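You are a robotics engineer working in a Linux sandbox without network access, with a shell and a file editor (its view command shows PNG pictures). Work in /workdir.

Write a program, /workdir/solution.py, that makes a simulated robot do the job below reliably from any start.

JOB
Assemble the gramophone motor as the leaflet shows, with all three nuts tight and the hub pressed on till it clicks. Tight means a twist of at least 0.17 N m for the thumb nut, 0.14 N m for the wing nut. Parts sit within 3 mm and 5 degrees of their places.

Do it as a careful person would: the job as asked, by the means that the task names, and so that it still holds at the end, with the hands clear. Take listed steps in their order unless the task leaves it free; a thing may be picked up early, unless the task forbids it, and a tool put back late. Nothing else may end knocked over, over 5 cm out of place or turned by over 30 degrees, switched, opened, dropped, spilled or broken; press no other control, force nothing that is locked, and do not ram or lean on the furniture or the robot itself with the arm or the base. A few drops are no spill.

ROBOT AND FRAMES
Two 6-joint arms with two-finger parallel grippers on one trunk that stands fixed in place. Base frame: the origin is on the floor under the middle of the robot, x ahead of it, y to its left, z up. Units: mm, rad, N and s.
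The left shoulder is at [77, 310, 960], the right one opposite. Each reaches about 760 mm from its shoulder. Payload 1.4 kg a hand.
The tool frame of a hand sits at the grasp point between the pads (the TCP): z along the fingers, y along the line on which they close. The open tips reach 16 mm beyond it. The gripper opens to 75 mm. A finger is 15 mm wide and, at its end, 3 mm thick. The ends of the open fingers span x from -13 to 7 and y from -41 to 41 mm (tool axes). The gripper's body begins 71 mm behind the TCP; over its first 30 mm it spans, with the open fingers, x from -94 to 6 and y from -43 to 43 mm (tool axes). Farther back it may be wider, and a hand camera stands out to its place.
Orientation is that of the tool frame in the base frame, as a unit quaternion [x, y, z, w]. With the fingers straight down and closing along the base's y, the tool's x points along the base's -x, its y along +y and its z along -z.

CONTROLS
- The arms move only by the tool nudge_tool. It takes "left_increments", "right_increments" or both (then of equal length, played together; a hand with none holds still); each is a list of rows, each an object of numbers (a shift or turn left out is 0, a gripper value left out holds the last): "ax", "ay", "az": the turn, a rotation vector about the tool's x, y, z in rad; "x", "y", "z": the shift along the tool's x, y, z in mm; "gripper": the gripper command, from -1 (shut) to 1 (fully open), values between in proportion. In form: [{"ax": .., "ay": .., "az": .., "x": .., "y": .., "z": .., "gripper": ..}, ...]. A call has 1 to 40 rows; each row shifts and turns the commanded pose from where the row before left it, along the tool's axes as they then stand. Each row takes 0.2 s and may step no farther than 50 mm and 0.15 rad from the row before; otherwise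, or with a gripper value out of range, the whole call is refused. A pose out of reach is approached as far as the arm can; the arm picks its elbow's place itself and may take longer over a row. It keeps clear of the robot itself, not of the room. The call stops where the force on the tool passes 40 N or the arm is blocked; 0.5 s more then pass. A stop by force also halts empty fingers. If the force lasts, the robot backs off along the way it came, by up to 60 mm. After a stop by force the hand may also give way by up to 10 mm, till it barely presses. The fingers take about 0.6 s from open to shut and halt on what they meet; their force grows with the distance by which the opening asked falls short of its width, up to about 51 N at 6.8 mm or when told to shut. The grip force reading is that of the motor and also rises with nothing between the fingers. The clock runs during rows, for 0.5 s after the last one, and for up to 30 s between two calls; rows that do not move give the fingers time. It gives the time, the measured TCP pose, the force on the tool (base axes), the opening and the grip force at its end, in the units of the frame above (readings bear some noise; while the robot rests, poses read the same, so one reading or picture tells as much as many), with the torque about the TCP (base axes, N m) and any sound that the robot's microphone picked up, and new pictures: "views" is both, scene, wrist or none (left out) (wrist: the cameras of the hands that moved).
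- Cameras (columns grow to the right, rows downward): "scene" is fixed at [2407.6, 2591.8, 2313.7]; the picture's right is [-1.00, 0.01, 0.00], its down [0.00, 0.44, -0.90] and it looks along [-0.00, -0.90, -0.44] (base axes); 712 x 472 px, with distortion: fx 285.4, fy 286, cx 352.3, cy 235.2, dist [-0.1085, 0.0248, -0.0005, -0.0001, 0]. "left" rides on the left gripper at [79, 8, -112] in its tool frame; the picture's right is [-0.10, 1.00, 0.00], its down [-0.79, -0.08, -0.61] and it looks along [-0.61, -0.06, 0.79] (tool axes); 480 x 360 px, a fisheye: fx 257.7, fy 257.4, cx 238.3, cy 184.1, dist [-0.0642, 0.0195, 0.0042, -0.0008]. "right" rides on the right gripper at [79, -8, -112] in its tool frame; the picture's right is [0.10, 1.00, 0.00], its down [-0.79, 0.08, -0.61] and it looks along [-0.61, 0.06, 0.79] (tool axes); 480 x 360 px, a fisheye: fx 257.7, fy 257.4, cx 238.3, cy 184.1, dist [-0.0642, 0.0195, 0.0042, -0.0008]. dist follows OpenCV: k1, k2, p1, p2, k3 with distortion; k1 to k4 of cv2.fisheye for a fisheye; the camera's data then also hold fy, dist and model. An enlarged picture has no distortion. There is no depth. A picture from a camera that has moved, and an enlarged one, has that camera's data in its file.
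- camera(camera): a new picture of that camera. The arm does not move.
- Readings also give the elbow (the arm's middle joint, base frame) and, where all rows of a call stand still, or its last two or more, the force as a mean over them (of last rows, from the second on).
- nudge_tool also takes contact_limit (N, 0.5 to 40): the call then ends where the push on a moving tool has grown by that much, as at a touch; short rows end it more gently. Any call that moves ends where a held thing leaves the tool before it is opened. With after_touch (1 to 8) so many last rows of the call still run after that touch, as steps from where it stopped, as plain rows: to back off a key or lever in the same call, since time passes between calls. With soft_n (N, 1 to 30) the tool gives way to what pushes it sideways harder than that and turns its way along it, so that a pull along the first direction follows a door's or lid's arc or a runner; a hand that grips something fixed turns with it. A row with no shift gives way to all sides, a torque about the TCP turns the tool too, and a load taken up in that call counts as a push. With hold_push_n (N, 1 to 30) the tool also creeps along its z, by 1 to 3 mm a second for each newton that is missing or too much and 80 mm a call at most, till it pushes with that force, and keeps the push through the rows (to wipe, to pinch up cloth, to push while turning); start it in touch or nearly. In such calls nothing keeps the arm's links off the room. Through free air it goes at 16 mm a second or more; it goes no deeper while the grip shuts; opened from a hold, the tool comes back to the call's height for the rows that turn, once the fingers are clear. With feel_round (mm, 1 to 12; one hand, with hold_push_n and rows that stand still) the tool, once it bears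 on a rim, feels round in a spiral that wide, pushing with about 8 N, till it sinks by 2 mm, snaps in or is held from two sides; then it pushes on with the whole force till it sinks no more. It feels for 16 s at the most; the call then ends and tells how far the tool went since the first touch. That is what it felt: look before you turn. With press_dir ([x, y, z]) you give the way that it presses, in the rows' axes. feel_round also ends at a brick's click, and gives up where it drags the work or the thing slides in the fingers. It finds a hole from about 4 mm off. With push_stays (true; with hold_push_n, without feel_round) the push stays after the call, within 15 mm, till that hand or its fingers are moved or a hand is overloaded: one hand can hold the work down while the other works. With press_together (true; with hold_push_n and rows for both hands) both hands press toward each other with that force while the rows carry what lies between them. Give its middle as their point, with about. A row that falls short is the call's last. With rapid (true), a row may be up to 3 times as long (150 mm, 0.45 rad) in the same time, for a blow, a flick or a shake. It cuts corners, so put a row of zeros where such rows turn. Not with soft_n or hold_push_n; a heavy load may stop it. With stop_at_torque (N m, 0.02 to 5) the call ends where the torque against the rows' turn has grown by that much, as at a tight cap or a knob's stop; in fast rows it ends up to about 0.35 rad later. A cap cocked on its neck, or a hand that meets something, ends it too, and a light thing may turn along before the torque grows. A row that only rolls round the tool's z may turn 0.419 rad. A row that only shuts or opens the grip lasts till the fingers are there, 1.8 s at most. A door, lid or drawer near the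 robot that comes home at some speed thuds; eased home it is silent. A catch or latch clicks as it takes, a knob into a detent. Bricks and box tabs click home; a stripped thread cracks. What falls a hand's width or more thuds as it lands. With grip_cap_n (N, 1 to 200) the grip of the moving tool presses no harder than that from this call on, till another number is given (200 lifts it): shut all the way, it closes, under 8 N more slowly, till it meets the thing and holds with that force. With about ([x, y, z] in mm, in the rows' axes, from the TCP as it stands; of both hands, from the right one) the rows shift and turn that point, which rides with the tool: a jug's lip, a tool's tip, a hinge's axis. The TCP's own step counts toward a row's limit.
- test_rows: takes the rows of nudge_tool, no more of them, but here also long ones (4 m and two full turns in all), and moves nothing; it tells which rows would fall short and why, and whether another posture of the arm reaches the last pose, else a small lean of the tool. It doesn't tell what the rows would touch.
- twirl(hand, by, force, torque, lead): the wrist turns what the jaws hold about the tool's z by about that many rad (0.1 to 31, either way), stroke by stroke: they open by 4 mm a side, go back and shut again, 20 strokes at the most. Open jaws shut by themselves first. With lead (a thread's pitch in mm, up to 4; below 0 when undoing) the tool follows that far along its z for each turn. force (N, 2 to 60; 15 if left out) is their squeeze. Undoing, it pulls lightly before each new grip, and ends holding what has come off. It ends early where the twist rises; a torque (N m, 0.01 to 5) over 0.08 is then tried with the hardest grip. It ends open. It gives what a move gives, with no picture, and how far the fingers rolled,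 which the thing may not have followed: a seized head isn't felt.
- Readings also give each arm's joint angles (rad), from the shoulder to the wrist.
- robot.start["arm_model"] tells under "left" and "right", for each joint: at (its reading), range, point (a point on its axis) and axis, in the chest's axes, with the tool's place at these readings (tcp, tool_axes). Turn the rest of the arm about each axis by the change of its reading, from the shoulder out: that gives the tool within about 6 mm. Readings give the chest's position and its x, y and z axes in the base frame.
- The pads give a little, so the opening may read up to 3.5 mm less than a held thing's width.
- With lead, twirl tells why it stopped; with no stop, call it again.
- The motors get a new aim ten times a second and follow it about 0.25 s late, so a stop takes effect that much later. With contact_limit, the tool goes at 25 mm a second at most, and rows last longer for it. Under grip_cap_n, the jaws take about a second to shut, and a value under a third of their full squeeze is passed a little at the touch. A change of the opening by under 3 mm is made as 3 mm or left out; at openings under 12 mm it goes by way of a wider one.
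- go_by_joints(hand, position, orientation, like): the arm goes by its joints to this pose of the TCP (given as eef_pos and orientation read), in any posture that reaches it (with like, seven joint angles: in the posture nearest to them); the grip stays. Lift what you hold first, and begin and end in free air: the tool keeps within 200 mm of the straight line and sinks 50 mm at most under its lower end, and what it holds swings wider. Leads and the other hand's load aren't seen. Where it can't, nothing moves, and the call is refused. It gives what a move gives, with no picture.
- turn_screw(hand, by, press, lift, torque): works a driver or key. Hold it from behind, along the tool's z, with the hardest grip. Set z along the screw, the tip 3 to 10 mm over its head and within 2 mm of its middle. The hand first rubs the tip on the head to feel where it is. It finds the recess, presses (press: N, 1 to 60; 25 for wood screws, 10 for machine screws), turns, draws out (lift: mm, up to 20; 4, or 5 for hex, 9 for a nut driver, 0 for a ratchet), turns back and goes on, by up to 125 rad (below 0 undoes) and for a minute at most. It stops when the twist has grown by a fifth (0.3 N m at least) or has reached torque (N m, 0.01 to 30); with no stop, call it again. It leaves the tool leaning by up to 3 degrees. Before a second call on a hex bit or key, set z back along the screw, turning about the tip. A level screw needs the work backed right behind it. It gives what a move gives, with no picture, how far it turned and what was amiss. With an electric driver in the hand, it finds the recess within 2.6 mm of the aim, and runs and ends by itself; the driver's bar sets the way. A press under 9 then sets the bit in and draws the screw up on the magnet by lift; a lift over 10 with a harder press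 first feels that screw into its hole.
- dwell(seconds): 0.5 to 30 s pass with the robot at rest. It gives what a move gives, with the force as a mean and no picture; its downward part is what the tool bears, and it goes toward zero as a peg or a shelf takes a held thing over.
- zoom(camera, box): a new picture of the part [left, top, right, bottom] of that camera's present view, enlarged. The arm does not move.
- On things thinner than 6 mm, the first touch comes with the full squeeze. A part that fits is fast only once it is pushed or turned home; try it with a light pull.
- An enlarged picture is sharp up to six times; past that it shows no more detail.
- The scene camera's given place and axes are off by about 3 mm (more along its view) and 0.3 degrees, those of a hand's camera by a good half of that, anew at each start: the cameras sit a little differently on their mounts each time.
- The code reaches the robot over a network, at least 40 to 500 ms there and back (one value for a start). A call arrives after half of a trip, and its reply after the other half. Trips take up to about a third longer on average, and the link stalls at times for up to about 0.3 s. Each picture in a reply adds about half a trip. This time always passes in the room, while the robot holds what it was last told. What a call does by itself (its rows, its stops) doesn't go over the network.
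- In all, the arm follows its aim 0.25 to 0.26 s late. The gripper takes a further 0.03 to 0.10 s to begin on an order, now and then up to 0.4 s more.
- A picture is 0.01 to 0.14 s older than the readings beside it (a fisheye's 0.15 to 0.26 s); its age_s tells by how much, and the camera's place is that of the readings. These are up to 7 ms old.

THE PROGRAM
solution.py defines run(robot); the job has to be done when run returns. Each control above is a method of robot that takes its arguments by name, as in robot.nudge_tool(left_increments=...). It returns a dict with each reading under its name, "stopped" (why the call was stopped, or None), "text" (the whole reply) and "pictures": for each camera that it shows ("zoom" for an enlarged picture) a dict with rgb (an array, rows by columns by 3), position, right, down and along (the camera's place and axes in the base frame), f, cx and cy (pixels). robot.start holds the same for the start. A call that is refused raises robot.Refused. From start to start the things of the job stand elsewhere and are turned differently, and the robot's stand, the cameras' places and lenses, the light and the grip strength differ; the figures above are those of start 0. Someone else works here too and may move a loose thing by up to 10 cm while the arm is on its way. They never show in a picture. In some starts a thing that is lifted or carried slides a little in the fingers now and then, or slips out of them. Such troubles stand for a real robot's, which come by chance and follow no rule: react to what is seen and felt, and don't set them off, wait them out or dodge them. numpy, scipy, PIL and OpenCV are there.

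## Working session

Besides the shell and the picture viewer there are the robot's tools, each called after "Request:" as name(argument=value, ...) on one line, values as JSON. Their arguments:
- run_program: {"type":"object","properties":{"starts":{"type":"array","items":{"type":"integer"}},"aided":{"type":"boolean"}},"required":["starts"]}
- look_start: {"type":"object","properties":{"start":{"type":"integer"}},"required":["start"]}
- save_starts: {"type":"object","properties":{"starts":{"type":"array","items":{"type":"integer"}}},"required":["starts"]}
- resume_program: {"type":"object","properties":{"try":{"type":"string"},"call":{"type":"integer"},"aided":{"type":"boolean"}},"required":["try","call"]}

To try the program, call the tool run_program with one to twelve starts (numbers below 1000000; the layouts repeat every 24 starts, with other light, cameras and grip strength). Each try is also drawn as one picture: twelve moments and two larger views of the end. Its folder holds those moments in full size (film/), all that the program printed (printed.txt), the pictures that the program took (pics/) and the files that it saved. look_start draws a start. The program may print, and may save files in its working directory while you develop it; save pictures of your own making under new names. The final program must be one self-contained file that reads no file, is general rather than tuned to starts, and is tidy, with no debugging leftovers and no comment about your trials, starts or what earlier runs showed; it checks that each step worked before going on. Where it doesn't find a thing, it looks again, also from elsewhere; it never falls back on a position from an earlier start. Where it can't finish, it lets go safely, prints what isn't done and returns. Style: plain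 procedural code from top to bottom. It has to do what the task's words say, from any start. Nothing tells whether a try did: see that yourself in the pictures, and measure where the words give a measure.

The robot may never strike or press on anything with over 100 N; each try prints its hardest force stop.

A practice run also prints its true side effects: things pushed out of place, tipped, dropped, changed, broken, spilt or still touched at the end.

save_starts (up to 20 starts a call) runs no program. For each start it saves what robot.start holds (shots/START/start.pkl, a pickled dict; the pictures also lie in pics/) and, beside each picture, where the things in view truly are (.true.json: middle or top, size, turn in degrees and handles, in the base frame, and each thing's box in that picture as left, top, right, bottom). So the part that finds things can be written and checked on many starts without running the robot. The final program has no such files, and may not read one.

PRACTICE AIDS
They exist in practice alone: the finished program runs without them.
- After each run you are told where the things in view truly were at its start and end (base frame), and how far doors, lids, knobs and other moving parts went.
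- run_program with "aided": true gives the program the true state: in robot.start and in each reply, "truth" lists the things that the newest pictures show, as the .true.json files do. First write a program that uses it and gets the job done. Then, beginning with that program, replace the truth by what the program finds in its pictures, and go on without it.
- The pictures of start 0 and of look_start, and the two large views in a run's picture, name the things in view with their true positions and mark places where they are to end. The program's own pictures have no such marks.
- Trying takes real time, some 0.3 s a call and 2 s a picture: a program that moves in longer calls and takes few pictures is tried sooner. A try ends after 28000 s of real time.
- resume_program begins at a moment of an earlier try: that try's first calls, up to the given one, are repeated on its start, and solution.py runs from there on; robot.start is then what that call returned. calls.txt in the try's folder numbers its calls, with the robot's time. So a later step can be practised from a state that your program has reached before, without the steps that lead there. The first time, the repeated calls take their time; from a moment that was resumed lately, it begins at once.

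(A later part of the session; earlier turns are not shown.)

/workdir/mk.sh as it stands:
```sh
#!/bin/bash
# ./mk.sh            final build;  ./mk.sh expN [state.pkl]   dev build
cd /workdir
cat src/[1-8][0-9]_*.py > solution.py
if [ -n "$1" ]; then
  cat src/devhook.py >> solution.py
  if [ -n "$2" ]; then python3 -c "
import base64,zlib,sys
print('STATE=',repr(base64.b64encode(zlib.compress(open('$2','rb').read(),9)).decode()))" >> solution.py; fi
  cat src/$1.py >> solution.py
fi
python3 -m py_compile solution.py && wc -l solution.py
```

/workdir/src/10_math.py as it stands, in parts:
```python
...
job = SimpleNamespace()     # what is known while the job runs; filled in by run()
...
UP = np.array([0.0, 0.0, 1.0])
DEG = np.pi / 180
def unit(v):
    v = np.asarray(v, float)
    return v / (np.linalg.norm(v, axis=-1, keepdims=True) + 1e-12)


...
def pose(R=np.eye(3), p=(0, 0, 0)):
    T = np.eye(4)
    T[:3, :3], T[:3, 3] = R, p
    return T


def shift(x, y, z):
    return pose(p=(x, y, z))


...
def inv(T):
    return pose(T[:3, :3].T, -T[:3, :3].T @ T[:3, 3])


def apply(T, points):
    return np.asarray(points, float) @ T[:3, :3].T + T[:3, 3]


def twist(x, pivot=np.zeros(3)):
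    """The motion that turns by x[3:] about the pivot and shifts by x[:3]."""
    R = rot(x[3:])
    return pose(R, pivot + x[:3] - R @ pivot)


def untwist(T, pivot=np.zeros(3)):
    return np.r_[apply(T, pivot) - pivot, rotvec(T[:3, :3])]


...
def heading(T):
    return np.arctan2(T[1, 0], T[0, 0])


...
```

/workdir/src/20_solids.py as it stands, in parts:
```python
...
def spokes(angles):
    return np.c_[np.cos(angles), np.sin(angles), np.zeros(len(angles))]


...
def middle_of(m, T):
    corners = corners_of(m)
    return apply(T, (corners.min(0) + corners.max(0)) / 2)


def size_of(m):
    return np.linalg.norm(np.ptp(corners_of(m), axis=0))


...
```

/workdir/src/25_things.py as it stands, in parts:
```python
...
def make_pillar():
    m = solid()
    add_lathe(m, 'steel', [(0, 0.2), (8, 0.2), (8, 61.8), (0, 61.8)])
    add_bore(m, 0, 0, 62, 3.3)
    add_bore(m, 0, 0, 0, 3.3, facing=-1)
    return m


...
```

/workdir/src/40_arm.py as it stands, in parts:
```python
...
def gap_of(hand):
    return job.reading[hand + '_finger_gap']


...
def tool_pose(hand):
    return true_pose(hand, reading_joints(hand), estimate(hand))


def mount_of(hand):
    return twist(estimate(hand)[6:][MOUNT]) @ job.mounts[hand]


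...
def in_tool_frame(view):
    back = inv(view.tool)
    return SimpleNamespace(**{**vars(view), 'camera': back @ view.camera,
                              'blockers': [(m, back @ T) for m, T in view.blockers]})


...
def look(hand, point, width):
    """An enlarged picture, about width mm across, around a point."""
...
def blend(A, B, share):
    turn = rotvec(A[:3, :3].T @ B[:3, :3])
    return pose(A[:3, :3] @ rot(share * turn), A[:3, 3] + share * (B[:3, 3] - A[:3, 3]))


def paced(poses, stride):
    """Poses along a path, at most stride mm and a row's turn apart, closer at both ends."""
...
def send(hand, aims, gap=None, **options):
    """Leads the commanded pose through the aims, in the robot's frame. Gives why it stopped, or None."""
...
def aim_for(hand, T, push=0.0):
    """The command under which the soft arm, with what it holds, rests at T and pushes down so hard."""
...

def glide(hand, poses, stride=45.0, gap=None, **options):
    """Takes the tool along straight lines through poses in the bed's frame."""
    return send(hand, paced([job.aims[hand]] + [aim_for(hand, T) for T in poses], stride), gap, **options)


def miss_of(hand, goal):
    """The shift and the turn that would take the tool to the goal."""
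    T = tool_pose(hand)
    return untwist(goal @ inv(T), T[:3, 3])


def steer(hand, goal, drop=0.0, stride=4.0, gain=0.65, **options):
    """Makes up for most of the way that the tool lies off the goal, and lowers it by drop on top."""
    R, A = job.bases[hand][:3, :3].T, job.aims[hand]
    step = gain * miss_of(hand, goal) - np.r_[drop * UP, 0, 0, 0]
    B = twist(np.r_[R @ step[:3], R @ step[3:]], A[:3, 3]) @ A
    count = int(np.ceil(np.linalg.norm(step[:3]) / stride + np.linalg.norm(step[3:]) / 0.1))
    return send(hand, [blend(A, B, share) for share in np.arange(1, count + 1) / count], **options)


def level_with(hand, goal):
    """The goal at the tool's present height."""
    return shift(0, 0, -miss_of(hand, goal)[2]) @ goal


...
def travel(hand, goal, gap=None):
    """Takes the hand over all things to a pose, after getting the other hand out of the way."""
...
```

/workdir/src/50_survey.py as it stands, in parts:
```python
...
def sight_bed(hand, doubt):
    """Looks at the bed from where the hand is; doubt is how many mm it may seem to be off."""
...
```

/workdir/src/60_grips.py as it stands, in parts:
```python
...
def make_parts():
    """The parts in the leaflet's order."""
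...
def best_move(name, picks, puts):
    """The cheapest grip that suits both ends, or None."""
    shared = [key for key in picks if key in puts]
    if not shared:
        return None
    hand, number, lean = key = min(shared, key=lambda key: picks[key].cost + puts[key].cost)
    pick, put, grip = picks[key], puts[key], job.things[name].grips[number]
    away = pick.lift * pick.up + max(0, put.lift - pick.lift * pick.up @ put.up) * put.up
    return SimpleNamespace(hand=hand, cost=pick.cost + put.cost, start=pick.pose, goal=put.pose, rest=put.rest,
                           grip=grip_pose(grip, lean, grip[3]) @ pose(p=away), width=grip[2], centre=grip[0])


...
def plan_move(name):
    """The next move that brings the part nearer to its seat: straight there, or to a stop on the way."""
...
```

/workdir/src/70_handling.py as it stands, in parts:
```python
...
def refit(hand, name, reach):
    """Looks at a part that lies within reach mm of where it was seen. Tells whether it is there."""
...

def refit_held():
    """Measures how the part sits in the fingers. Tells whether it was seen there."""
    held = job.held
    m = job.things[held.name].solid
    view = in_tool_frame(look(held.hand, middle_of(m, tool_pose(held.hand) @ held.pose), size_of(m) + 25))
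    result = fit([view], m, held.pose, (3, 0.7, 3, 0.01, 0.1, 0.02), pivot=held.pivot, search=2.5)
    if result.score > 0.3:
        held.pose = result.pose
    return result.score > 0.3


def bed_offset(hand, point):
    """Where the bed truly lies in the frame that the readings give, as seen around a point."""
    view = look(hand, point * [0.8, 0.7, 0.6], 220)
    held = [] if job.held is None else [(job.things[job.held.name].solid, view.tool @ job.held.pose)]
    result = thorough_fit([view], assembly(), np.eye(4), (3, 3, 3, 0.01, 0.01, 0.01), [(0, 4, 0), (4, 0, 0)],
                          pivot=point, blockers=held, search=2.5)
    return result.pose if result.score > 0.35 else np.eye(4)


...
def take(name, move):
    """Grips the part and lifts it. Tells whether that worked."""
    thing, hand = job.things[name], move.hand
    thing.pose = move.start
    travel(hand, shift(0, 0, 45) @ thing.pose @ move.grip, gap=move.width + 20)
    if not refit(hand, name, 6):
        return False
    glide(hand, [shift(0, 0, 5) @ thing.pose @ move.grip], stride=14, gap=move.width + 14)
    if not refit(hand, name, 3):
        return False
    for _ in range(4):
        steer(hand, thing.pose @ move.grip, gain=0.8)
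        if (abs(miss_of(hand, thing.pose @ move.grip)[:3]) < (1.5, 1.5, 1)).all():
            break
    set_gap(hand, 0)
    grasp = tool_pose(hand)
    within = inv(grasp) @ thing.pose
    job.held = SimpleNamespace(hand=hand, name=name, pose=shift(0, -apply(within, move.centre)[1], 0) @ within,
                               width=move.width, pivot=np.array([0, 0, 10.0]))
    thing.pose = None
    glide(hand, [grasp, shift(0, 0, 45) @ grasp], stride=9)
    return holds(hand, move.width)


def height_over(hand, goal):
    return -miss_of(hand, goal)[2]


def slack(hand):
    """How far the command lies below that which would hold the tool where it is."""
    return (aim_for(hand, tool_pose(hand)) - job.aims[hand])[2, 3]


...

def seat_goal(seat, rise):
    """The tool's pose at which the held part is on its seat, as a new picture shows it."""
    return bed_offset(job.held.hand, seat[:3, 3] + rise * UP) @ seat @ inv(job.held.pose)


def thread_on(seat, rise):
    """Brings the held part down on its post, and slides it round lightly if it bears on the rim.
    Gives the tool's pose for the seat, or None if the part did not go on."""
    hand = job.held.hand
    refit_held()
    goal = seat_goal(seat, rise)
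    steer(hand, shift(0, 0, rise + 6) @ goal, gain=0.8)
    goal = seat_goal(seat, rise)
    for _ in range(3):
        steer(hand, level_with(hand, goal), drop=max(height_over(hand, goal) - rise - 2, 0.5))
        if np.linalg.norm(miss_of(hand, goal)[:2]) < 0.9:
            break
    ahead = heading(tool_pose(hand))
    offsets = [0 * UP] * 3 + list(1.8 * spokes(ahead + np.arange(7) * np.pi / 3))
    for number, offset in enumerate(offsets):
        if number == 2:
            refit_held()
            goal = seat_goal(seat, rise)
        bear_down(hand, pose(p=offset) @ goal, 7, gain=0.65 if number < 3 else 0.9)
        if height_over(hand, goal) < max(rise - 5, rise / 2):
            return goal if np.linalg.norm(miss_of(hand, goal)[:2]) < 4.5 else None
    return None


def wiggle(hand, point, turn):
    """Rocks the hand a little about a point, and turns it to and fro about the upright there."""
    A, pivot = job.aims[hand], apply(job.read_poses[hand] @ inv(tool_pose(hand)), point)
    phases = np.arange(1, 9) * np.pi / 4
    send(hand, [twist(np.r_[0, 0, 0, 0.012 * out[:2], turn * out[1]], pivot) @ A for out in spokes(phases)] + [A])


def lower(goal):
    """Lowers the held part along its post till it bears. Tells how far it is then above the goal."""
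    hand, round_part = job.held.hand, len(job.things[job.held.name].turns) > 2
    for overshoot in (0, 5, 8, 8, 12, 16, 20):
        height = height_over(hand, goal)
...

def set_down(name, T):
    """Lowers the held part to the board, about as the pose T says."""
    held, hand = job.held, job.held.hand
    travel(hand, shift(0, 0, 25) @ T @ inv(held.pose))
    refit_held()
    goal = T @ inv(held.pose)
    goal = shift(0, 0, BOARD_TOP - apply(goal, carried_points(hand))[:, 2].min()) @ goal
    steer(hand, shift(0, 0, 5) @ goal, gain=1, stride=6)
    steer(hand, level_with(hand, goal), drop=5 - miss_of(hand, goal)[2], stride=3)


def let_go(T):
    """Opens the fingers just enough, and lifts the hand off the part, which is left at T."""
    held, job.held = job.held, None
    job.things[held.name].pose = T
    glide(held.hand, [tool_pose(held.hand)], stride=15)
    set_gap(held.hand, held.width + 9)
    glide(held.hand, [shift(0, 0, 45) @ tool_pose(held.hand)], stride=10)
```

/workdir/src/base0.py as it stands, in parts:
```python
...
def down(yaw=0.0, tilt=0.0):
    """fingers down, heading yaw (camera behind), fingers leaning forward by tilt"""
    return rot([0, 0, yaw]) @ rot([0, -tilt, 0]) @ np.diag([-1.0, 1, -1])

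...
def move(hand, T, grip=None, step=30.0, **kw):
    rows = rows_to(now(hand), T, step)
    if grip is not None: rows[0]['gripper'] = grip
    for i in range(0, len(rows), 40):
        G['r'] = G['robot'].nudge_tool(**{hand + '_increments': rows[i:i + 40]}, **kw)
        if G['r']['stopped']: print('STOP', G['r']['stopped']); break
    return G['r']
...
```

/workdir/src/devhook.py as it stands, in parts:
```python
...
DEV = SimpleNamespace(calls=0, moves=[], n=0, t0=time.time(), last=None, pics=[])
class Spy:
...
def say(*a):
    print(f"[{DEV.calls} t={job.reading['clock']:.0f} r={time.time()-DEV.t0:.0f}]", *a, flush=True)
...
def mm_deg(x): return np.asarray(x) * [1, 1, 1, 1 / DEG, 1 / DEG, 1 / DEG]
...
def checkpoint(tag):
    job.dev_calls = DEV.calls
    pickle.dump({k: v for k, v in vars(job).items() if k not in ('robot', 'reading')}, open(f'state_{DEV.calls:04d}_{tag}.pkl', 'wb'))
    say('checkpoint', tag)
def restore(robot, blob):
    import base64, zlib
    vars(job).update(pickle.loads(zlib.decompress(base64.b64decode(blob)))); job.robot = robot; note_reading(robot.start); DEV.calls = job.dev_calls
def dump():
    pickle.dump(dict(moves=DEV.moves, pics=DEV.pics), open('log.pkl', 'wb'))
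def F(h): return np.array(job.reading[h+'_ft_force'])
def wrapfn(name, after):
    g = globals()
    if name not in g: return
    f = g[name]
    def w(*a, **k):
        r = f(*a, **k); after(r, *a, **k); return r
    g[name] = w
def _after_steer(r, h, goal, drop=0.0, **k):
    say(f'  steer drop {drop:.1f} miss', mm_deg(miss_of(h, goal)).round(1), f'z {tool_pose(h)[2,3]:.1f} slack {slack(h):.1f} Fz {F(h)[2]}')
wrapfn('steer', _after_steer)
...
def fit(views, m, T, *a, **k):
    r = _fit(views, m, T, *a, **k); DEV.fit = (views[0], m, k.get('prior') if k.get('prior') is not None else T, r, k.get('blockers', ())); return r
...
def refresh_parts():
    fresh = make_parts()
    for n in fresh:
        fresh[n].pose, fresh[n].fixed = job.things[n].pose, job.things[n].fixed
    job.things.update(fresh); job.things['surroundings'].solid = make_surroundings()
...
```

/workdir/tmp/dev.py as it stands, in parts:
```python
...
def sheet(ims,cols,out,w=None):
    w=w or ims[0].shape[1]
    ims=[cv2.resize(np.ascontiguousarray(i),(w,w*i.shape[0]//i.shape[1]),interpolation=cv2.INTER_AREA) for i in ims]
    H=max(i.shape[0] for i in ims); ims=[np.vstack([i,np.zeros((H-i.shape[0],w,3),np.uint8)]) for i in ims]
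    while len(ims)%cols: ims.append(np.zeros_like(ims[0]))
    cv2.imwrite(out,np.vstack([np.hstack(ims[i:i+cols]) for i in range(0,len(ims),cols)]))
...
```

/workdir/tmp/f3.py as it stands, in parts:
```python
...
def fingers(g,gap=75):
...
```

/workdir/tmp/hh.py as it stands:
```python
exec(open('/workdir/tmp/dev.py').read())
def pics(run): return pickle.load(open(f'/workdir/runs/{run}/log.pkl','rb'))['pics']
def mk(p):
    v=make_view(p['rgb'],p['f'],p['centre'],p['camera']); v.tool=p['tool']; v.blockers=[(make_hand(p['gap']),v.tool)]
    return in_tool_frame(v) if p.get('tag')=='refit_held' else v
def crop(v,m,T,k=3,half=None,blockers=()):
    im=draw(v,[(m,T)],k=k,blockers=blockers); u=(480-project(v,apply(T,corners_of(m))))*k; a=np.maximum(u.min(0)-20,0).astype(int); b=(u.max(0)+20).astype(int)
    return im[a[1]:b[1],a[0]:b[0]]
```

Request:
resume_program(try="020_start1", call=103)

```text
start 1: the program ran to its end; ended at 338 s after 134 calls; force stops 0; side effects: gm pillar1 is still touched; picture: runs/021_start1/film.png
truly, at the start (base frame, mm): spring barrel middle [664.0, 239.0, 756.0], turned 113.0 degrees; second wheel middle [570.0, -220.0, 788.0], turned -90.0 degrees; turntable spindle middle [570.0, -370.0, 805.0], turned -90.0 degrees; governor middle [570.0, -300.0, 789.0], turned -90.0 degrees; speed brake middle [497.0, -360.0, 790.0], turned -90.0 degrees; pillar middle [490.0, -235.0, 791.0], turned -90.0 degrees; pillar middle [490.0, -295.0, 791.0], turned -90.0 degrees; motor bridge middle [475.0, 233.0, 771.0], turned -90.0 degrees; pawl middle [361.0, 141.0, 757.0], turned 121.0 degrees; ratchet wheel middle [558.0, 176.0, 756.0], turned 27.0 degrees; thumb nut middle [344.0, -198.0, 759.0], turned -60.0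 degrees; thumb nut middle [367.0, 208.0, 759.0], turned -106.0 degrees; wing nut middle [314.0, -77.0, 750.0], turned -179.0 degrees; turntable hub middle [615.0, 6.0, 768.0], turned -164.0 degrees; bridge rest middle [475.0, 233.0, 757.0], turned -90.0 degrees; peg board middle [530.0, -295.0, 767.0], turned -90.0 degrees
truly, at the end (base frame, mm): spring barrel middle [465.0, 15.0, 786.0], turned 69.0 degrees; second wheel middle [465.0, -30.0, 798.0], turned -29.0 degrees; turntable spindle middle [465.0, -66.0, 813.0], turned -61.0 degrees; governor middle [465.0, -94.0, 799.0], turned -16.0 degrees; speed brake middle [437.0, -94.0, 798.0], turned -90.0 degrees; pillar middle [465.0, 65.0, 799.0], turned -35.0 degrees; pillar middle [464.0, -132.0, 886.0], turned -179.0 degrees; motor bridge middle [475.0, 233.0, 771.0], turned -90.0 degrees; pawl middle [361.0, 141.0, 757.0], turned 121.0 degrees; ratchet wheel middle [558.0, 176.0, 756.0], turned 27.0 degrees; thumb nut middle [344.0, -198.0, 759.0], turned -60.0 degrees; thumb nut middle [367.0, 208.0, 759.0], turned -106.0 degrees; wing nut middle [313.0, -77.0, 750.0], turned -179.0 degrees; turntable hub middle [615.0, 6.0, 768.0], turned -164.0 degrees; motor bed middle [465.0, -35.0, 804.0], turned -90.0 degrees; repair board middle [475.0, -35.0, 746.0], turned -90.0 degrees
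op 0.0 miss [ 0.3  0.4 -1.2  0.   0.1 -0.2] z 58.1 slack 4.4 Fz 1.2
[212 t=309 r=431]   steer drop 0.0 miss [ 1.3  1.   1.4  0.  -0.3  0.1] z 55.6 slack 2.9 Fz 0.4
[213 t=310 r=432]   steer drop 0.0 miss [-0.7  0.9  1.2  0.  -0.1  0.2] z 55.8 slack 2.0 Fz -0.6
[214 t=312 r=433]   steer drop 0.0 miss [ 0.5 -0.8  2.2  0.  -0.2  0. ] z 54.8 slack 0.1 Fz 0.2
[216 t=315 r=449]   took True gap 14.5 F [-4.3 -0.5 -2.7] weight 0.6
[216 t=315 r=449] checkpoint held
[217 t=319 r=458]   travel miss [ 0.8  4.2  0.1  0.3 -0.3 -0.4] F [ 4.1  1.7 -0.1] gap 14.5 weight 1.0
[218 t=319 r=459] ov33 refit_held score 0.60/240 moved [-2.6  0.6  2.4 -0.   1.4 -0.1]
[219 t=319 r=461] ov34 bed_offset right score 0.69/876 moved [0.4 2.  1.5 0.3 0.1 0.1]
[220 t=321 r=466]   steer drop 0.0 miss [-0.8  0.3 -2.  -0.4 -0.1  0.1] z 160.6 slack 0.8 Fz -0.7
[221 t=321 r=467] ov35 bed_offset right score 0.69/880 moved [0.5 2.1 1.1 0.3 0.1 0.1]
[222 t=323 r=471]   steer drop 6.0 miss [-1.8  0.4  4.8 -0.3  0.1  0.2] z 155.3 slack 1.5 Fz 0.7
[223 t=324 r=474]   steer drop 1.2 miss [ 0.3  0.3  3.7 -0.1 -0.1  0.1] z 151.6 slack -1.1 Fz 0.4
[224 t=326 r=479]   steer drop 5.0 miss [ 0.3  0.7  1.8 -0.2  0.1  0.3] z 149.8 slack 2.1 Fz 0.9
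[225 t=327 r=488]   steer drop 4.9 miss [ 0.7 -0.4  0.7  0.   0.3 -0.1] z 149.1 slack 6.3 Fz 5.0
[226 t=327 r=490] ov36 refit_held score 0.59/240 moved [ 0.   0.1 -0.1 -0.1 -0.1 -0. ]
[227 t=327 r=495] ov37 bed_offset right score 0.67/884 moved [0.8 1.9 0.9 0.3 0.2 0.1]
[228 t=329 r=502]   steer drop 0.7 miss [ 0.8 -0.6  0.1 -0.1  0.4 -0.1] z 149.0 slack 6.9 Fz 1.1
[229 t=330 r=510]   steer drop 0.1 miss [-0.2  0.7 -0.   0.   0.  -0.1] z 149.0 slack 7.0 Fz 0.3
[230 t=331 r=515]   steer drop 0.0 miss [-1.1 -0.8 -0.1  0.   0.1  0. ] z 149.1 slack 7.1 Fz 0.2
[231 t=332 r=521]   steer drop -0.1 miss [-0.5 -0.6 -0.5 -0.1  0.4  0.2] z 149.6 slack 7.5 Fz 2.7
[232 t=333 r=526]   steer drop -0.5 miss [ 1.7 -1.3  0.6 -0.   0.1  0.1] z 149.0 slack 6.4 Fz -1.1
[233 t=334 r=531]   steer drop 0.6 miss [ 1.8  0.6 -0.   0.1 -0.4 -0.3] z 149.0 slack 7.0 Fz -0.7
[234 t=336 r=535]   steer drop -0.0 miss [-0.4  1.6 -0.1  0.2 -0.4  0.1] z 149.1 slack 7.1 Fz -0.2
[235 t=336 r=540]   steer drop -0.1 miss [-1.2  0.5 -0.5  0.   0.1  0. ] z 149.6 slack 7.5 Fz 3.5
[235 t=336 r=540] put failed
[235 t=336 r=540] checkpoint fail
[236 t=336 r=542] ov38 refit_held score 0.58/240 moved [ 0.  0. -0.  0. -0. -0.]
[237 t=336 r=545] ov39 bed_offset right score 0.66/1053 moved [0.4 2.6 0.8 0.3 0.1 0. ]
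```

```bash
cd /workdir && cut -c1-130 runs/021_start1/printed.txt | head -n -22
```

```text
[103 t=163 r=66] ===== second wheel right cost 1.37  yaw 15 75
[104 t=166 r=69]   travel miss [ 2.1  0.2 -4.5  0.2  0.1 -0. ] F [-9.1 -2.2 -2.4] gap 38.0 
[105 t=166 r=70] ov1 refit right second wheel score 0.52/519 moved [ 0.9  0.6  1.6 -0.  -0.2 -1.5]
[107 t=168 r=73] ov2 refit right second wheel score 0.56/878 moved [ 0.2  1.5  0.2 -0.1  0.4  0.1]
[108 t=170 r=74]   steer drop 0.0 miss [ 0.7 -0.2 -0.2 -0.3  0.3  0.2] z 69.5 slack 3.0 Fz 1.2
[110 t=174 r=91]   took True gap 16.5 F [-0.8 -0.4 -3. ] weight 2.1
[110 t=174 r=91] checkpoint held
[111 t=177 r=97]   travel miss [ 0.1  0.5 -0.8 -0.  -0.3  0.3] F [4.1 2.3 0.8] gap 16.5 weight 1.3
[112 t=177 r=99] ov3 refit_held score 0.58/764 moved [-0.1  0.4  0.   0.4  0.1  0.4]
[113 t=177 r=102] ov4 bed_offset right score 0.70/678 moved [-0.3  0.   1.3  0.  -0.   0.1]
[114 t=180 r=106]   steer drop 0.0 miss [ 0.1  0.  -4.   0.1  0.2  0.5] z 155.1 slack 3.1 Fz 0.3
[115 t=180 r=108] ov5 bed_offset right score 0.69/670 moved [-0.4  0.4  1.1 -0.  -0.   0.1]
[116 t=182 r=112]   steer drop 8.0 miss [ 1.5  0.9  9.7  0.2 -0.  -0.2] z 145.3 slack 1.2 Fz 0.5
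[117 t=183 r=113]   steer drop 0.5 miss [-0.9  0.6 -1.9 -0.   0.3 -0.1] z 147.2 slack 3.7 Fz -1.8
[118 t=184 r=116]   steer drop 0.5 miss [-0.5 -0.2 -0.3 -0.   0.3 -0.2] z 147.5 slack 4.5 Fz -0.7
[119 t=185 r=117]   steer drop 2.5 miss [ 0.  -0.9  2.1 -0.   0.  -0.3] z 145.4 slack 4.9 Fz -1.2
[120 t=186 r=121]   steer drop 2.1 miss [-1.2  1.   3.2  0.1  0.   0.4] z 142.2 slack 3.8 Fz -0.1
[121 t=186 r=122] ov6 refit_held score 0.55/762 moved [-0.  -0.   0.1 -0.   0.1  0.2]
[122 t=186 r=124] ov7 bed_offset right score 0.71/643 moved [ 0.1 -0.3  1.2 -0.   0.  -0. ]
[123 t=189 r=127]   steer drop 4.3 miss [ 0.5 -0.7  5.1  0.1 -0.2  0.2] z 136.0 slack 1.9 Fz 0.9
[124 t=191 r=138]   steer drop 56.0 miss [-0.1 -0.5 52.3  0.1 -0.1 -0.1] z 83.7 slack 5.6 Fz -0.1
[125 t=192 r=141]   steer drop 5.1 miss [-0.2 -0.1  5.7  0.  -0.  -0. ] z 78.0 slack 4.9 Fz 0.0
[125 t=192 r=141]   lowered, height -0.1
[129 t=197 r=155] ov8 refit right second wheel score 0.52/831 moved [-0.2  0.9  0.7 -0.6 -0.8 -0.1]
[129 t=197 r=155] checkpoint second_wheel
[129 t=197 r=155] ===== governor right cost 1.27  yaw 0 75
[130 t=201 r=159]   travel miss [-1.5 -0.3 -4.1 -0.1  0.1 -0.2] F [ 3.7 -0.4 -0.6] gap 51.5 
[131 t=201 r=160] ov9 refit right governor score 0.66/503 moved [ 1.2  0.2  1.1  0.4 -0.1  0.1]
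[133 t=203 r=163] ov10 refit right governor score 0.65/558 moved [-0.2 -0.1  0.5  0.1 -0.   0. ]
[134 t=205 r=165]   steer drop 0.0 miss [ 0.1 -0.7 -0.7 -0.2 -0.   0. ] z 70.8 slack 3.7 Fz -0.1
[136 t=209 r=177]   took True gap 31.0 F [ 0.6 -0.2 -2.5] weight 1.6
[136 t=209 r=177] checkpoint held
[137 t=212 r=182]   travel miss [-0.7  0.5  1.8  0.2 -0.3  0.2] F [ 1.3  0.8 -1.2] gap 31.0 weight 1.2
[138 t=212 r=183] ov11 refit_held score 0.53/506 moved [-0.4  0.3  0.3  1.  -0.4 -1.4]
[139 t=212 r=185] ov12 bed_offset right score 0.70/781 moved [-0.3  1.   0.5  0.2 -0.1  0.2]
[140 t=215 r=187]   steer drop 0.0 miss [ 0.4  1.  -3.6  0.1  0.7 -0.5] z 155.8 slack 0.7 Fz 0.8
[141 t=215 r=188] ov13 bed_offset right score 0.70/776 moved [-0.2  0.4  0.4  0.2 -0.1  0.1]
[142 t=217 r=191]   steer drop 7.7 miss [ 0.7 -0.3  5.1  0.   0.1 -0. ] z 150.6 slack 3.3 Fz -0.9
[143 t=218 r=193]   steer drop 3.7 miss [ 0.5 -0.   3.2  0.   0.1 -0.1] z 147.4 slack 3.8 Fz -0.2
[144 t=219 r=195]   steer drop 3.2 miss [ 0.  -0.1  3.1  0.1  0.1 -0.1] z 144.3 slack 3.9 Fz 0.3
[145 t=219 r=197] ov14 refit_held score 0.52/514 moved [-0.   0.1  0.   0.1  0.  -0.1]
[146 t=219 r=199] ov15 bed_offset right score 0.72/734 moved [-0.1 -0.1  0.3  0.2 -0.1  0. ]
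[147 t=222 r=205]   steer drop 2.9 miss [-0.3  0.6  4.5  0.2 -0.1  0.2] z 140.0 slack 2.5 Fz -0.6
[148 t=224 r=212]   steer drop 58.5 miss [ 0.5  0.2 57.5  0.1  0.1  0.1] z 82.4 slack 3.5 Fz -0.2
[149 t=225 r=216]   steer drop 5.0 miss [ 0.   0.1  3.2  0.   0.3 -0.2] z 79.2 slack 5.3 Fz 2.1
[149 t=225 r=216]   lowered, height 0.3
[153 t=230 r=229] ov16 refit right governor score 0.62/467 moved [ 0.5 -0.6  0.8  0.6 -0.3  0. ]
[153 t=230 r=229] checkpoint governor
[153 t=230 r=229] ===== brake right cost 2.70  yaw 0 0
[154 t=234 r=232]   travel miss [-0.  -1.9  1.7  0.1 -0.3 -0.5] F [ 2.2 -0.3  0.7] gap 34.0 
[155 t=234 r=233] ov17 refit right brake score 0.80/892 moved [ 0.2  0.4  1.3  0.5 -0.8 -0.1]
[157 t=236 r=236] ov18 refit right brake score 0.80/885 moved [-0.1 -0.4 -0.5  0.1 -0.6 -0. ]
[158 t=238 r=238]   steer drop 0.0 miss [-0.3  0.3 -3.6 -0.1 -0.2 -0.1] z 63.1 slack 2.9 Fz 0.6
[159 t=239 r=238]   steer drop 0.0 miss [ 0.2  0.4 -0.5  0.  -0.1 -0. ] z 60.0 slack 2.7 Fz 1.5
[161 t=242 r=244]   took True gap 13.0 F [-0.4 -1.  -2. ] weight 0.7
[161 t=242 r=244] checkpoint held
[162 t=246 r=251]   travel miss [-2.   1.7 -3.8 -0.3 -0.3 -0.4] F [-0.2  0.3  2.3] gap 13.0 weight 1.7
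[163 t=246 r=252] ov19 refit_held score 0.61/710 moved [-0.3  0.3 -0.4  0.2  0.8  0.2]
[164 t=246 r=255] ov20 bed_offset right score 0.70/918 moved [-0.2  0.4  0.5  0.1 -0.2  0. ]
[165 t=249 r=259]   steer drop 0.0 miss [ 1.   1.7 -1.4  0.3 -0.3  0.3] z 83.3 slack 2.5 Fz -0.1
[166 t=249 r=261] ov21 bed_offset right score 0.70/878 moved [-0.4  0.7  0.6  0.1 -0.3  0.1]
[167 t=251 r=265]   steer drop 5.4 miss [-0.6 -0.5  5.2  0.   0.1  0.2] z 78.3 slack 3.0 Fz -0.3
[168 t=252 r=271]   steer drop 4.0 miss [-2.5  0.4  1.3 -0.1  0.3  0.4] z 77.0 slack 5.7 Fz 2.4
[169 t=253 r=279]   steer drop 1.3 miss [-1.9 -0.5 -0.1 -0.1  0.3 -0. ] z 77.1 slack 7.1 Fz 2.3
[170 t=253 r=282] ov22 refit_held score 0.58/707 moved [-0.1  0.2  0.3 -0.3  0.3 -0.6]
[171 t=253 r=287] ov23 bed_offset right score 0.69/877 moved [-0.3 -0.2  0.1  0.2 -0.2  0.1]
[172 t=256 r=294]   steer drop 0.6 miss [-1.9 -1.3 -0.5 -0.1  0.4 -0.7] z 76.9 slack 7.4 Fz 2.4
[173 t=257 r=302]   steer drop -0.4 miss [-2.3 -1.5  0.1 -0.3  0.7  0.1] z 76.8 slack 6.8 Fz 0.5
[174 t=258 r=307]   steer drop 0.2 miss [-2.  -1.1 -0.2 -0.4  0.6  0.2] z 77.0 slack 7.2 Fz -0.7
[175 t=259 r=313]   steer drop -0.2 miss [ 2.4  0.1  0.4  0.2 -0.2 -0. ] z 76.6 slack 6.5 Fz 0.0
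[176 t=260 r=319]   steer drop 0.5 miss [ 3.   0.7  2.3  0.3 -0.4 -0. ] z 74.3 slack 4.8 Fz 0.3
[177 t=261 r=325]   steer drop 2.2 miss [ 1.9  1.8  1.9  0.3 -0.4 -0. ] z 72.4 slack 5.1 Fz -0.1
[178 t=262 r=330]   steer drop 1.9 miss [-0.4  1.8  2.4 -0.1 -0.4  0.1] z 70.0 slack 4.6 Fz 0.1
[179 t=263 r=335]   steer drop 0.5 miss [ 1.3 -1.3  1.5  0.2 -0.4 -0.1] z 68.5 slack 3.6 Fz -0.2
[180 t=264 r=339]   steer drop 3.1 miss [ 1.1 -0.7  0.9  0.2 -0.3  0. ] z 67.6 slack 5.9 Fz 2.1
[181 t=265 r=344]   steer drop 3.0 miss [ 0.5  0.   0.2  0.1 -0.2 -0.2] z 67.4 slack 8.7 Fz 5.4
[181 t=265 r=344]   lowered, height 0.6
[185 t=270 r=355] ov24 refit right brake score 0.63/890 moved [-1.  -0.   1.5  0.1 -1.  -0.6]
[185 t=270 r=355] checkpoint brake
[185 t=270 r=356] ===== left pillar right cost 1.93  yaw 15 75
[186 t=273 r=358]   travel miss [ 2.2 -0.1  0.9  0.4 -0.  -0. ] F [0.6 1.5 1.5] gap 36.0 
[187 t=273 r=359] ov25 refit right left pillar score 0.79/435 moved [ 0.5 -0.   0.8  0.4 -0.4 -0. ]
[189 t=275 r=362] ov26 refit right left pillar score 0.80/435 moved [ 0.9 -0.  -0.  -0.2  0.9  0.1]
[190 t=277 r=363]   steer drop 0.0 miss [ 1.9 -0.2 -0.8  0.1  0.1  0. ] z 57.2 slack 2.0 Fz 1.6
[191 t=278 r=364]   steer drop 0.0 miss [ 0.6 -0.1  0.4 -0.   0.1  0.1] z 56.1 slack 1.6 Fz -0.3
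[193 t=282 r=373]   took True gap 14.2 F [ 2.3  1.3 -2.8] weight 0.9
[193 t=282 r=373] checkpoint held
[194 t=285 r=379]   travel miss [ 0.3  0.3 -2.5  0.2 -0.   0. ] F [-2.8 -3.9 -0.7] gap 14.2 weight 1.3
[195 t=285 r=380] ov27 refit_held score 0.79/294 moved [ 0.5  0.3 -0.5  0.1  0.3 -0.2]
[196 t=285 r=381] ov28 bed_offset right score 0.71/471 moved [-1.1  0.5  0.5 -0.2 -0.1  0. ]
[197 t=288 r=384]   steer drop 0.0 miss [ 1.3  1.5  2.5  0.4 -0.6 -0.1] z 154.3 slack -1.9 Fz -0.4
[198 t=288 r=385] ov29 bed_offset right score 0.74/621 moved [-0.4 -0.3  0.8 -0.2 -0.1 -0.1]
[199 t=289 r=387]   steer drop 1.1 miss [ 0.9  0.3  0.9  0.2 -0.4 -0. ] z 153.2 slack -1.8 Fz -0.2
[200 t=291 r=389]   steer drop 5.0 miss [ 1.   0.2  7.3  0.  -0.2 -0. ] z 145.9 slack -4.1 Fz -0.1
[201 t=294 r=403]   steer drop 86.0 miss [-0.   0.1 77.2 -0.4  0.6  0.1] z 68.8 slack 4.7 Fz 0.3
[202 t=296 r=409]   steer drop 5.0 miss [ 0.2 -0.4  4.4 -0.2  0.4 -0.1] z 64.3 slack 5.3 Fz 0.4
[202 t=296 r=409]   lowered, height 0.3
[206 t=300 r=421] ov30 refit right left pillar score 0.65/331 moved [ 0.1 -1.   1.6  0.3 -0.3  0. ]
[206 t=300 r=421] checkpoint left_pillar
[206 t=300 r=422] ===== right pillar right cost 1.09  yaw 30 -60
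[207 t=304 r=425]   travel miss [-1.4  2.1 -1.  -0.   0.3 -0.1] F [2.3 0.1 1.7] gap 36.2 
[208 t=304 r=426] ov31 refit right right pillar score 0.83/434 moved [ 0.4 -0.3  0.3 -0.  -0.   0. ]
[210 t=307 r=428] ov32 refit right right pillar score 0.80/434 moved [-0.1 -0.7  0.6  0.1 -0.   0. ]
[211 t=308 r=430]   steer drop 0.0 miss [ 0.3  0.4 -1.2  0.   0.1 -0.2] z 58.1 slack 4.4 Fz 1.2
[212 t=309 r=431]   steer drop 0.0 miss [ 1.3  1.   1.4  0.  -0.3  0.1] z 55.6 slack 2.9 Fz 0.4
[213 t=310 r=432]   steer drop 0.0 miss [-0.7  0.9  1.2  0.  -0.1  0.2] z 55.8 slack 2.0 Fz -0.6
[214 t=312 r=433]   steer drop 0.0 miss [ 0.5 -0.8  2.2  0.  -0.2  0. ] z 54.8 slack 0.1 Fz 0.2
[216 t=315 r=449]   took True gap 14.5 F [-4.3 -0.5 -2.7] weight 0.6
[216 t=315 r=449] checkpoint held
[217 t=319 r=458]   travel miss [ 0.8  4.2  0.1  0.3 -0.3 -0.4] F [ 4.1  1.7 -0.1] gap 14.5 weight 1.0
```

```bash
cd /workdir
cat > tmp/h5.py <<'E'
exec(open('/workdir/tmp/hh.py').read())
ims=[]
for p in pics('021_start1'):
    if p.get('ov') in (26,27,32,33,36):
        v=mk(p); m=make_pillar(); ims.append(cv2.resize(crop(v,m,p['fit'],k=4),(310,800)))
        if p['ov']==33:
            ray=unit(apply(p['fit'],(0,0,55))-v.camera[:3,3])
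            for d in range(-6,4):
                r=fit([v],m,pose(p=d*ray)@p['fit'],(3,.7,3,.01,.1,.02),pivot=np.array([0,0,10.]),search=1); print(d,round(r.score,2),apply(r.pose,[(0,0,0),(0,0,62)]).ravel())
sheet(ims,5,'tmp/a.png')
E
python3 tmp/h5.py
```

```text
-6 0.59 [ -2.11   0.47  48.02  -3.28   0.58 -13.97]
-5 0.59 [ -2.12   0.47  48.05  -3.3    0.58 -13.94]
-4 0.59 [ -2.13   0.47  48.08  -3.32   0.59 -13.91]
-3 0.59 [ -2.15   0.47  48.11  -3.35   0.59 -13.88]
-2 0.6 [ -2.16   0.47  48.14  -3.38   0.59 -13.85]
-1 0.6 [ -2.17   0.48  48.17  -3.4    0.6  -13.82]
0 0.6 [ -2.19   0.48  48.2   -3.43   0.6  -13.79]
1 0.6 [ -2.2    0.48  48.23  -3.46   0.6  -13.75]
2 0.6 [ -2.22   0.48  48.26  -3.48   0.6  -13.72]
3 0.59 [ -2.23   0.48  48.28  -3.5    0.61 -13.7 ]
```

View /workdir/tmp/a.png

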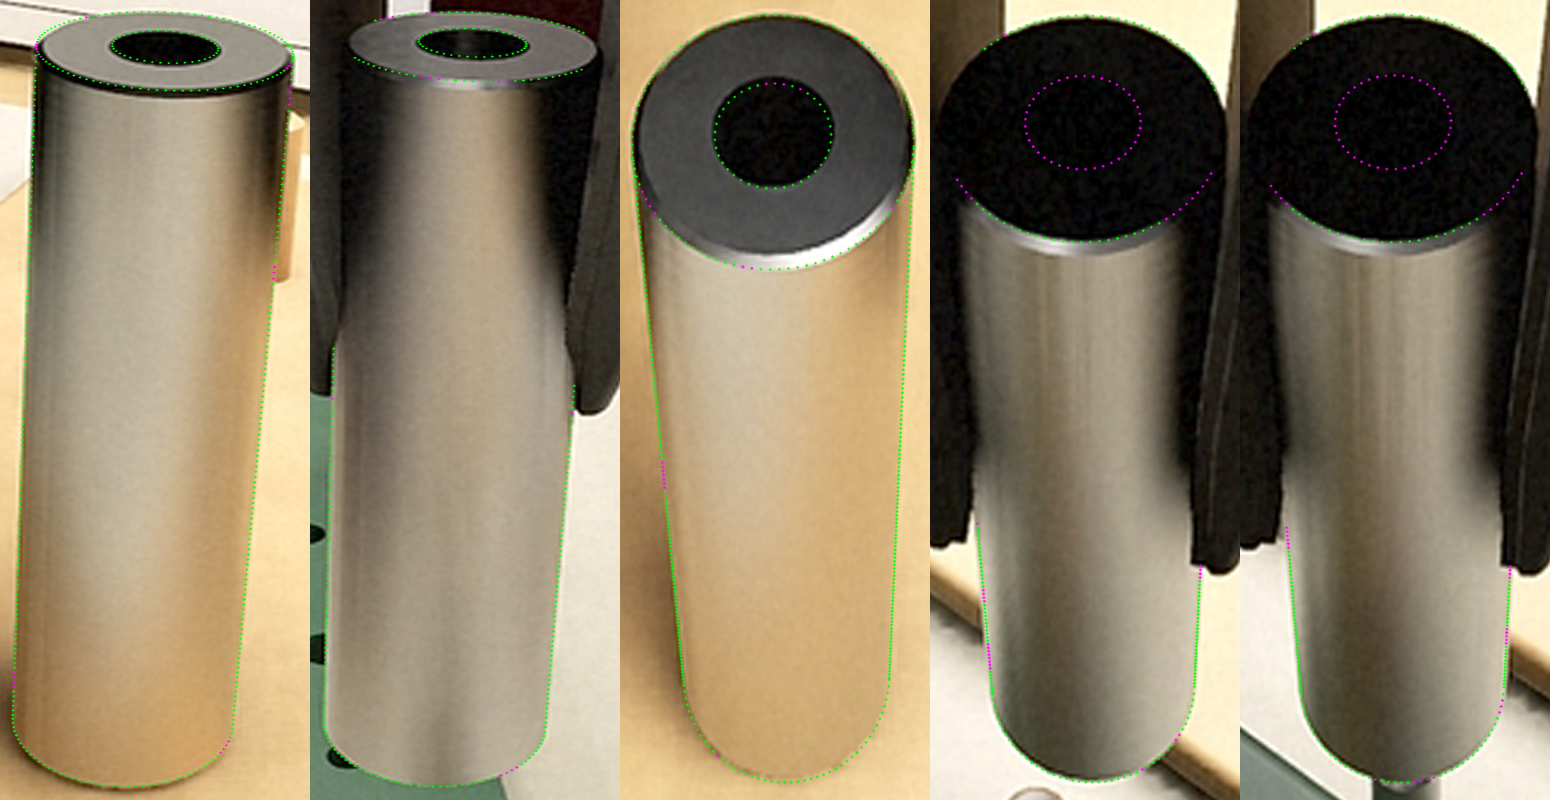

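```bash
cd /workdir && python3 - <<'E'
def sub(f,a,b):
    s=open(f).read(); assert s.count(a)==1,(f,a,s.count(a)); open(f,'w').write(s.replace(a,b))
f='src/40_arm.py'
s=open(f).read()
a=s.index('def glide('); b=s.index('def miss_of(')
s=s[:a]+'''def glide(hand, poses, stride=45.0, gap=None, push=0.0, **options):
    """Takes the tool along straight lines through poses in the bed's frame; at the last it pushes down."""
    aims = [aim_for(hand, T) for T in poses] + ([aim_for(hand, poses[-1], push)] if push else [])
    return send(hand, paced([job.aims[hand]] + aims, stride), gap, **options)


'''+s[b:]
a=s.index('def steer('); b=s.index('def level_with(')
s=s[:a]+'''def steps_between(A, B, stride):
    step = untwist(inv(A) @ B)
    count = int(np.ceil(np.linalg.norm(step[:3]) / stride + np.linalg.norm(step[3:]) / 0.1))
    return [blend(A, B, (i + 1) / count) for i in range(count)]


def steer(hand, goal, drop=0.0, push=0.0, stride=4.0, gain=0.65, **options):
    """Makes up for most of the way that the tool lies off the goal, and lowers it by drop on top.
    Then it pushes down harder than before by push."""
    R, A = job.bases[hand][:3, :3].T, job.aims[hand]
    step = gain * miss_of(hand, goal) - np.r_[drop * UP, 0, 0, 0]
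    B = twist(np.r_[R @ step[:3], R @ step[3:]], A[:3, 3]) @ A
    C = aim_for(hand, goal, push) @ inv(aim_for(hand, goal)) @ B
    return send(hand, steps_between(A, B, stride) + (steps_between(B, C, stride) if push else []), **options)


'''+s[b:]
open(f,'w').write(s)
f='src/70_handling.py'
s=open(f).read()
a=s.index('def refit_held('); b=s.index('def bed_offset(')
s=s[:a]+'''def refit_held():
    """Measures how the part sits in the fingers. Tells whether it was seen there. A picture tells
    little about its distance, so it is taken to have stayed in place unless it plainly has not."""
    held, pads = job.held, np.array([0, 0, 10.0])
    m = job.things[held.name].solid
    view = in_tool_frame(look(held.hand, middle_of(m, tool_pose(held.hand) @ held.pose), size_of(m) + 25))
    free = fit([view], m, held.pose, (3, 0.7, 3, 0.01, 0.1, 0.02), pivot=pads, search=2.5)
    firm = fit([view], m, free.pose, (0.2, 0.2, 0.2, 0.002, 0.003, 0.02), pivot=pads, search=1, prior=held.pose)
    result = firm if firm.score > free.score - 0.06 else free
    if result.score > 0.3:
        held.pose = result.pose
    return result.score > 0.3


'''+s[b:]
a=s.index('def slack('); b=s.index('def set_down(')
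s=s[:a]+'''def seat_goal(seat, rise):
    """The tool's pose at which the held part is on its seat, as a new picture shows it."""
    return bed_offset(job.held.hand, seat[:3, 3] + rise * UP) @ seat @ inv(job.held.pose)


def scrub(hand):
    """Rubs the held part round in a small spiral."""
    radii = np.array([2.5, 3, 3, 3.5, 3.5, 4, 4, 4.5, 4.5, 4.5, 4, 3, 2, 0])[:, None]
    send(hand, [pose(p=offset) @ job.aims[hand] for offset in radii * spokes(np.arange(14) * np.pi / 3)])


def thread_on(seat, rise):
    """Brings the held part down on its post, and feels for the hole if it bears on the rim.
    Gives the tool's pose for the seat, or None if the part did not go on."""
    held, hand = job.held, job.held.hand
    refit_held()
    steer(hand, shift(0, 0, rise + 7) @ seat_goal(seat, rise), gain=0.8)
    goal = seat_goal(seat, rise)
    for _ in range(3):
        steer(hand, level_with(hand, goal), drop=max(height_over(hand, goal) - rise - 3, 0.5))
        if np.linalg.norm(miss_of(hand, goal)[:2]) < 0.8:
            break
    steer(hand, level_with(hand, goal), drop=max(height_over(hand, goal) - rise + 4, 3), push=1.5, stride=3)

    def sunk():
        return height_over(hand, goal) < max(rise - 5.5, 0.45 * rise)

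    if not sunk():
        scrub(hand)
    if not sunk():
        ray = goal[:3, :3] @ unit(held.pose[:3, 3] - mount_of(hand)[:3, 3])
        error = np.clip((height_over(hand, goal) - rise + 0.7) / -ray[2], -4, 4) * ray
        held.pose, goal = pose(p=goal[:3, :3].T @ error) @ held.pose, pose(p=-error) @ goal
        ahead = unit(ray * [1, 1, 0])
        for offset in (0 * UP, 0 * UP, 2.5 * ahead, -2.5 * ahead):
            steer(hand, level_with(hand, pose(p=offset) @ goal), drop=0.7, gain=1)
            if not sunk():
                scrub(hand)
            if sunk():
                break
    return goal if sunk() and np.linalg.norm(miss_of(hand, goal)[:2]) < 5 else None


def wiggle(hand, point, turn):
    """Rocks the hand a little about a point, and turns it to and fro about the upright there."""
    A, pivot = job.aims[hand], apply(job.read_poses[hand] @ inv(tool_pose(hand)), point)
    phases = np.arange(1, 9) * np.pi / 4
    send(hand, [twist(np.r_[0, 0, 0, 0.012 * out[:2], turn * out[1]], pivot) @ A for out in spokes(phases)] + [A])


def lower(goal):
    """Lowers the held part along its post till it bears. Tells how far it is then above the goal."""
    hand, round_part = job.held.hand, len(job.things[job.held.name].turns) > 2
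    glide(hand, [level_with(hand, goal), goal], stride=6, push=1.5)
    for push in (3, 5, 7):
        if height_over(hand, goal) < 1.5:
            break
        send(hand, steps_between(job.aims[hand], aim_for(hand, goal, push), 4))
        if height_over(hand, goal) > 1.5:
            wiggle(hand, apply(tool_pose(hand), job.held.pose[:3, 3]), 0.1 if round_part else 0.01)
    return height_over(hand, goal)


def put(name, seat):
    """Threads the held part onto its post and lowers it to its seat."""
    thing, held, hand = job.things[name], job.held, job.held.hand
    travel(hand, shift(0, 0, thing.rise + 14) @ seat @ inv(held.pose))
    goal = thread_on(seat, thing.rise)
    return goal is not None and lower(goal) < 3


'''+s[b:]
open(f,'w').write(s)
sub(f,'''        steer(hand, thing.pose @ move.grip, gain=0.8)
        if (abs(miss_of(hand, thing.pose @ move.grip)[:3]) < (1.5, 1.5, 1)).all():
''','''        steer(hand, thing.pose @ move.grip, gain=0.8)
        if (abs(miss_of(hand, thing.pose @ move.grip)[:3]) < (1.5, 1.5, max(1, move.bite / 5))).all():
''')
sub(f,''',
                               width=move.width, pivot=np.array([0, 0, 10.0]))''',''',
                               width=move.width)''')
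sub('src/60_grips.py','width=grip[2], centre=grip[0])','centre=grip[0],\n                           width=grip[2], bite=grip[3])')
f='src/devhook.py'
sub(f,'def F(h):','def slack(h): return (aim_for(h, tool_pose(h)) - job.aims[h])[2, 3]\ndef F(h):')
sub(f,"def _after_steer(r, h, goal, drop=0.0, **k):","def _after_steer(r, h, goal, drop=0.0, **k):\n    DEV.goal = goal")
open(f,'a').write('''wrapfn('scrub', lambda r, h: say('  scrubbed', mm_deg(miss_of(h, DEV.goal)).round(1), f'z {tool_pose(h)[2,3]:.1f} slack {slack(h):.1f}'))
''')
E
cat > src/exp13.py <<'E'
def run(robot):
    restore(Spy(robot), STATE)
    try:
        refresh_parts()
        for n in list(make_parts())[:8]:
          th=job.things[n]
          if th.fixed: continue
          for k in range(3):
            if job.held is None:
                mv=plan_move(n)
                if mv is None: say('NO MOVE',n); return
                say('=====',n,mv.hand,'cost %.2f'%mv.cost,'staging' if mv.rest is not None else '','yaw',round(heading(mv.start)/DEG),round(heading(mv.goal)/DEG))
                if not take(n,mv): say('take failed',gap_of(mv.hand)); return
                if mv.rest is not None: set_down(n,mv.goal); let_go(mv.rest); continue
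                job.mv=mv; checkpoint('held')
            else: mv=job.mv
            if not put(n,mv.goal): say('put failed'); checkpoint('fail'); refit_held(); seat_goal(mv.goal,0); return
            let_go(mv.goal); refit(mv.hand,n,3); th.pose=mv.goal; th.fixed=True; checkpoint(n.replace(' ','_')); break
        sight_bed(mv.hand,5)
    finally:
        dump()
E
./mk.sh exp13 runs/021_start1/state_0206_left_pillar.pkl
```

```text
1608 solution.py
```

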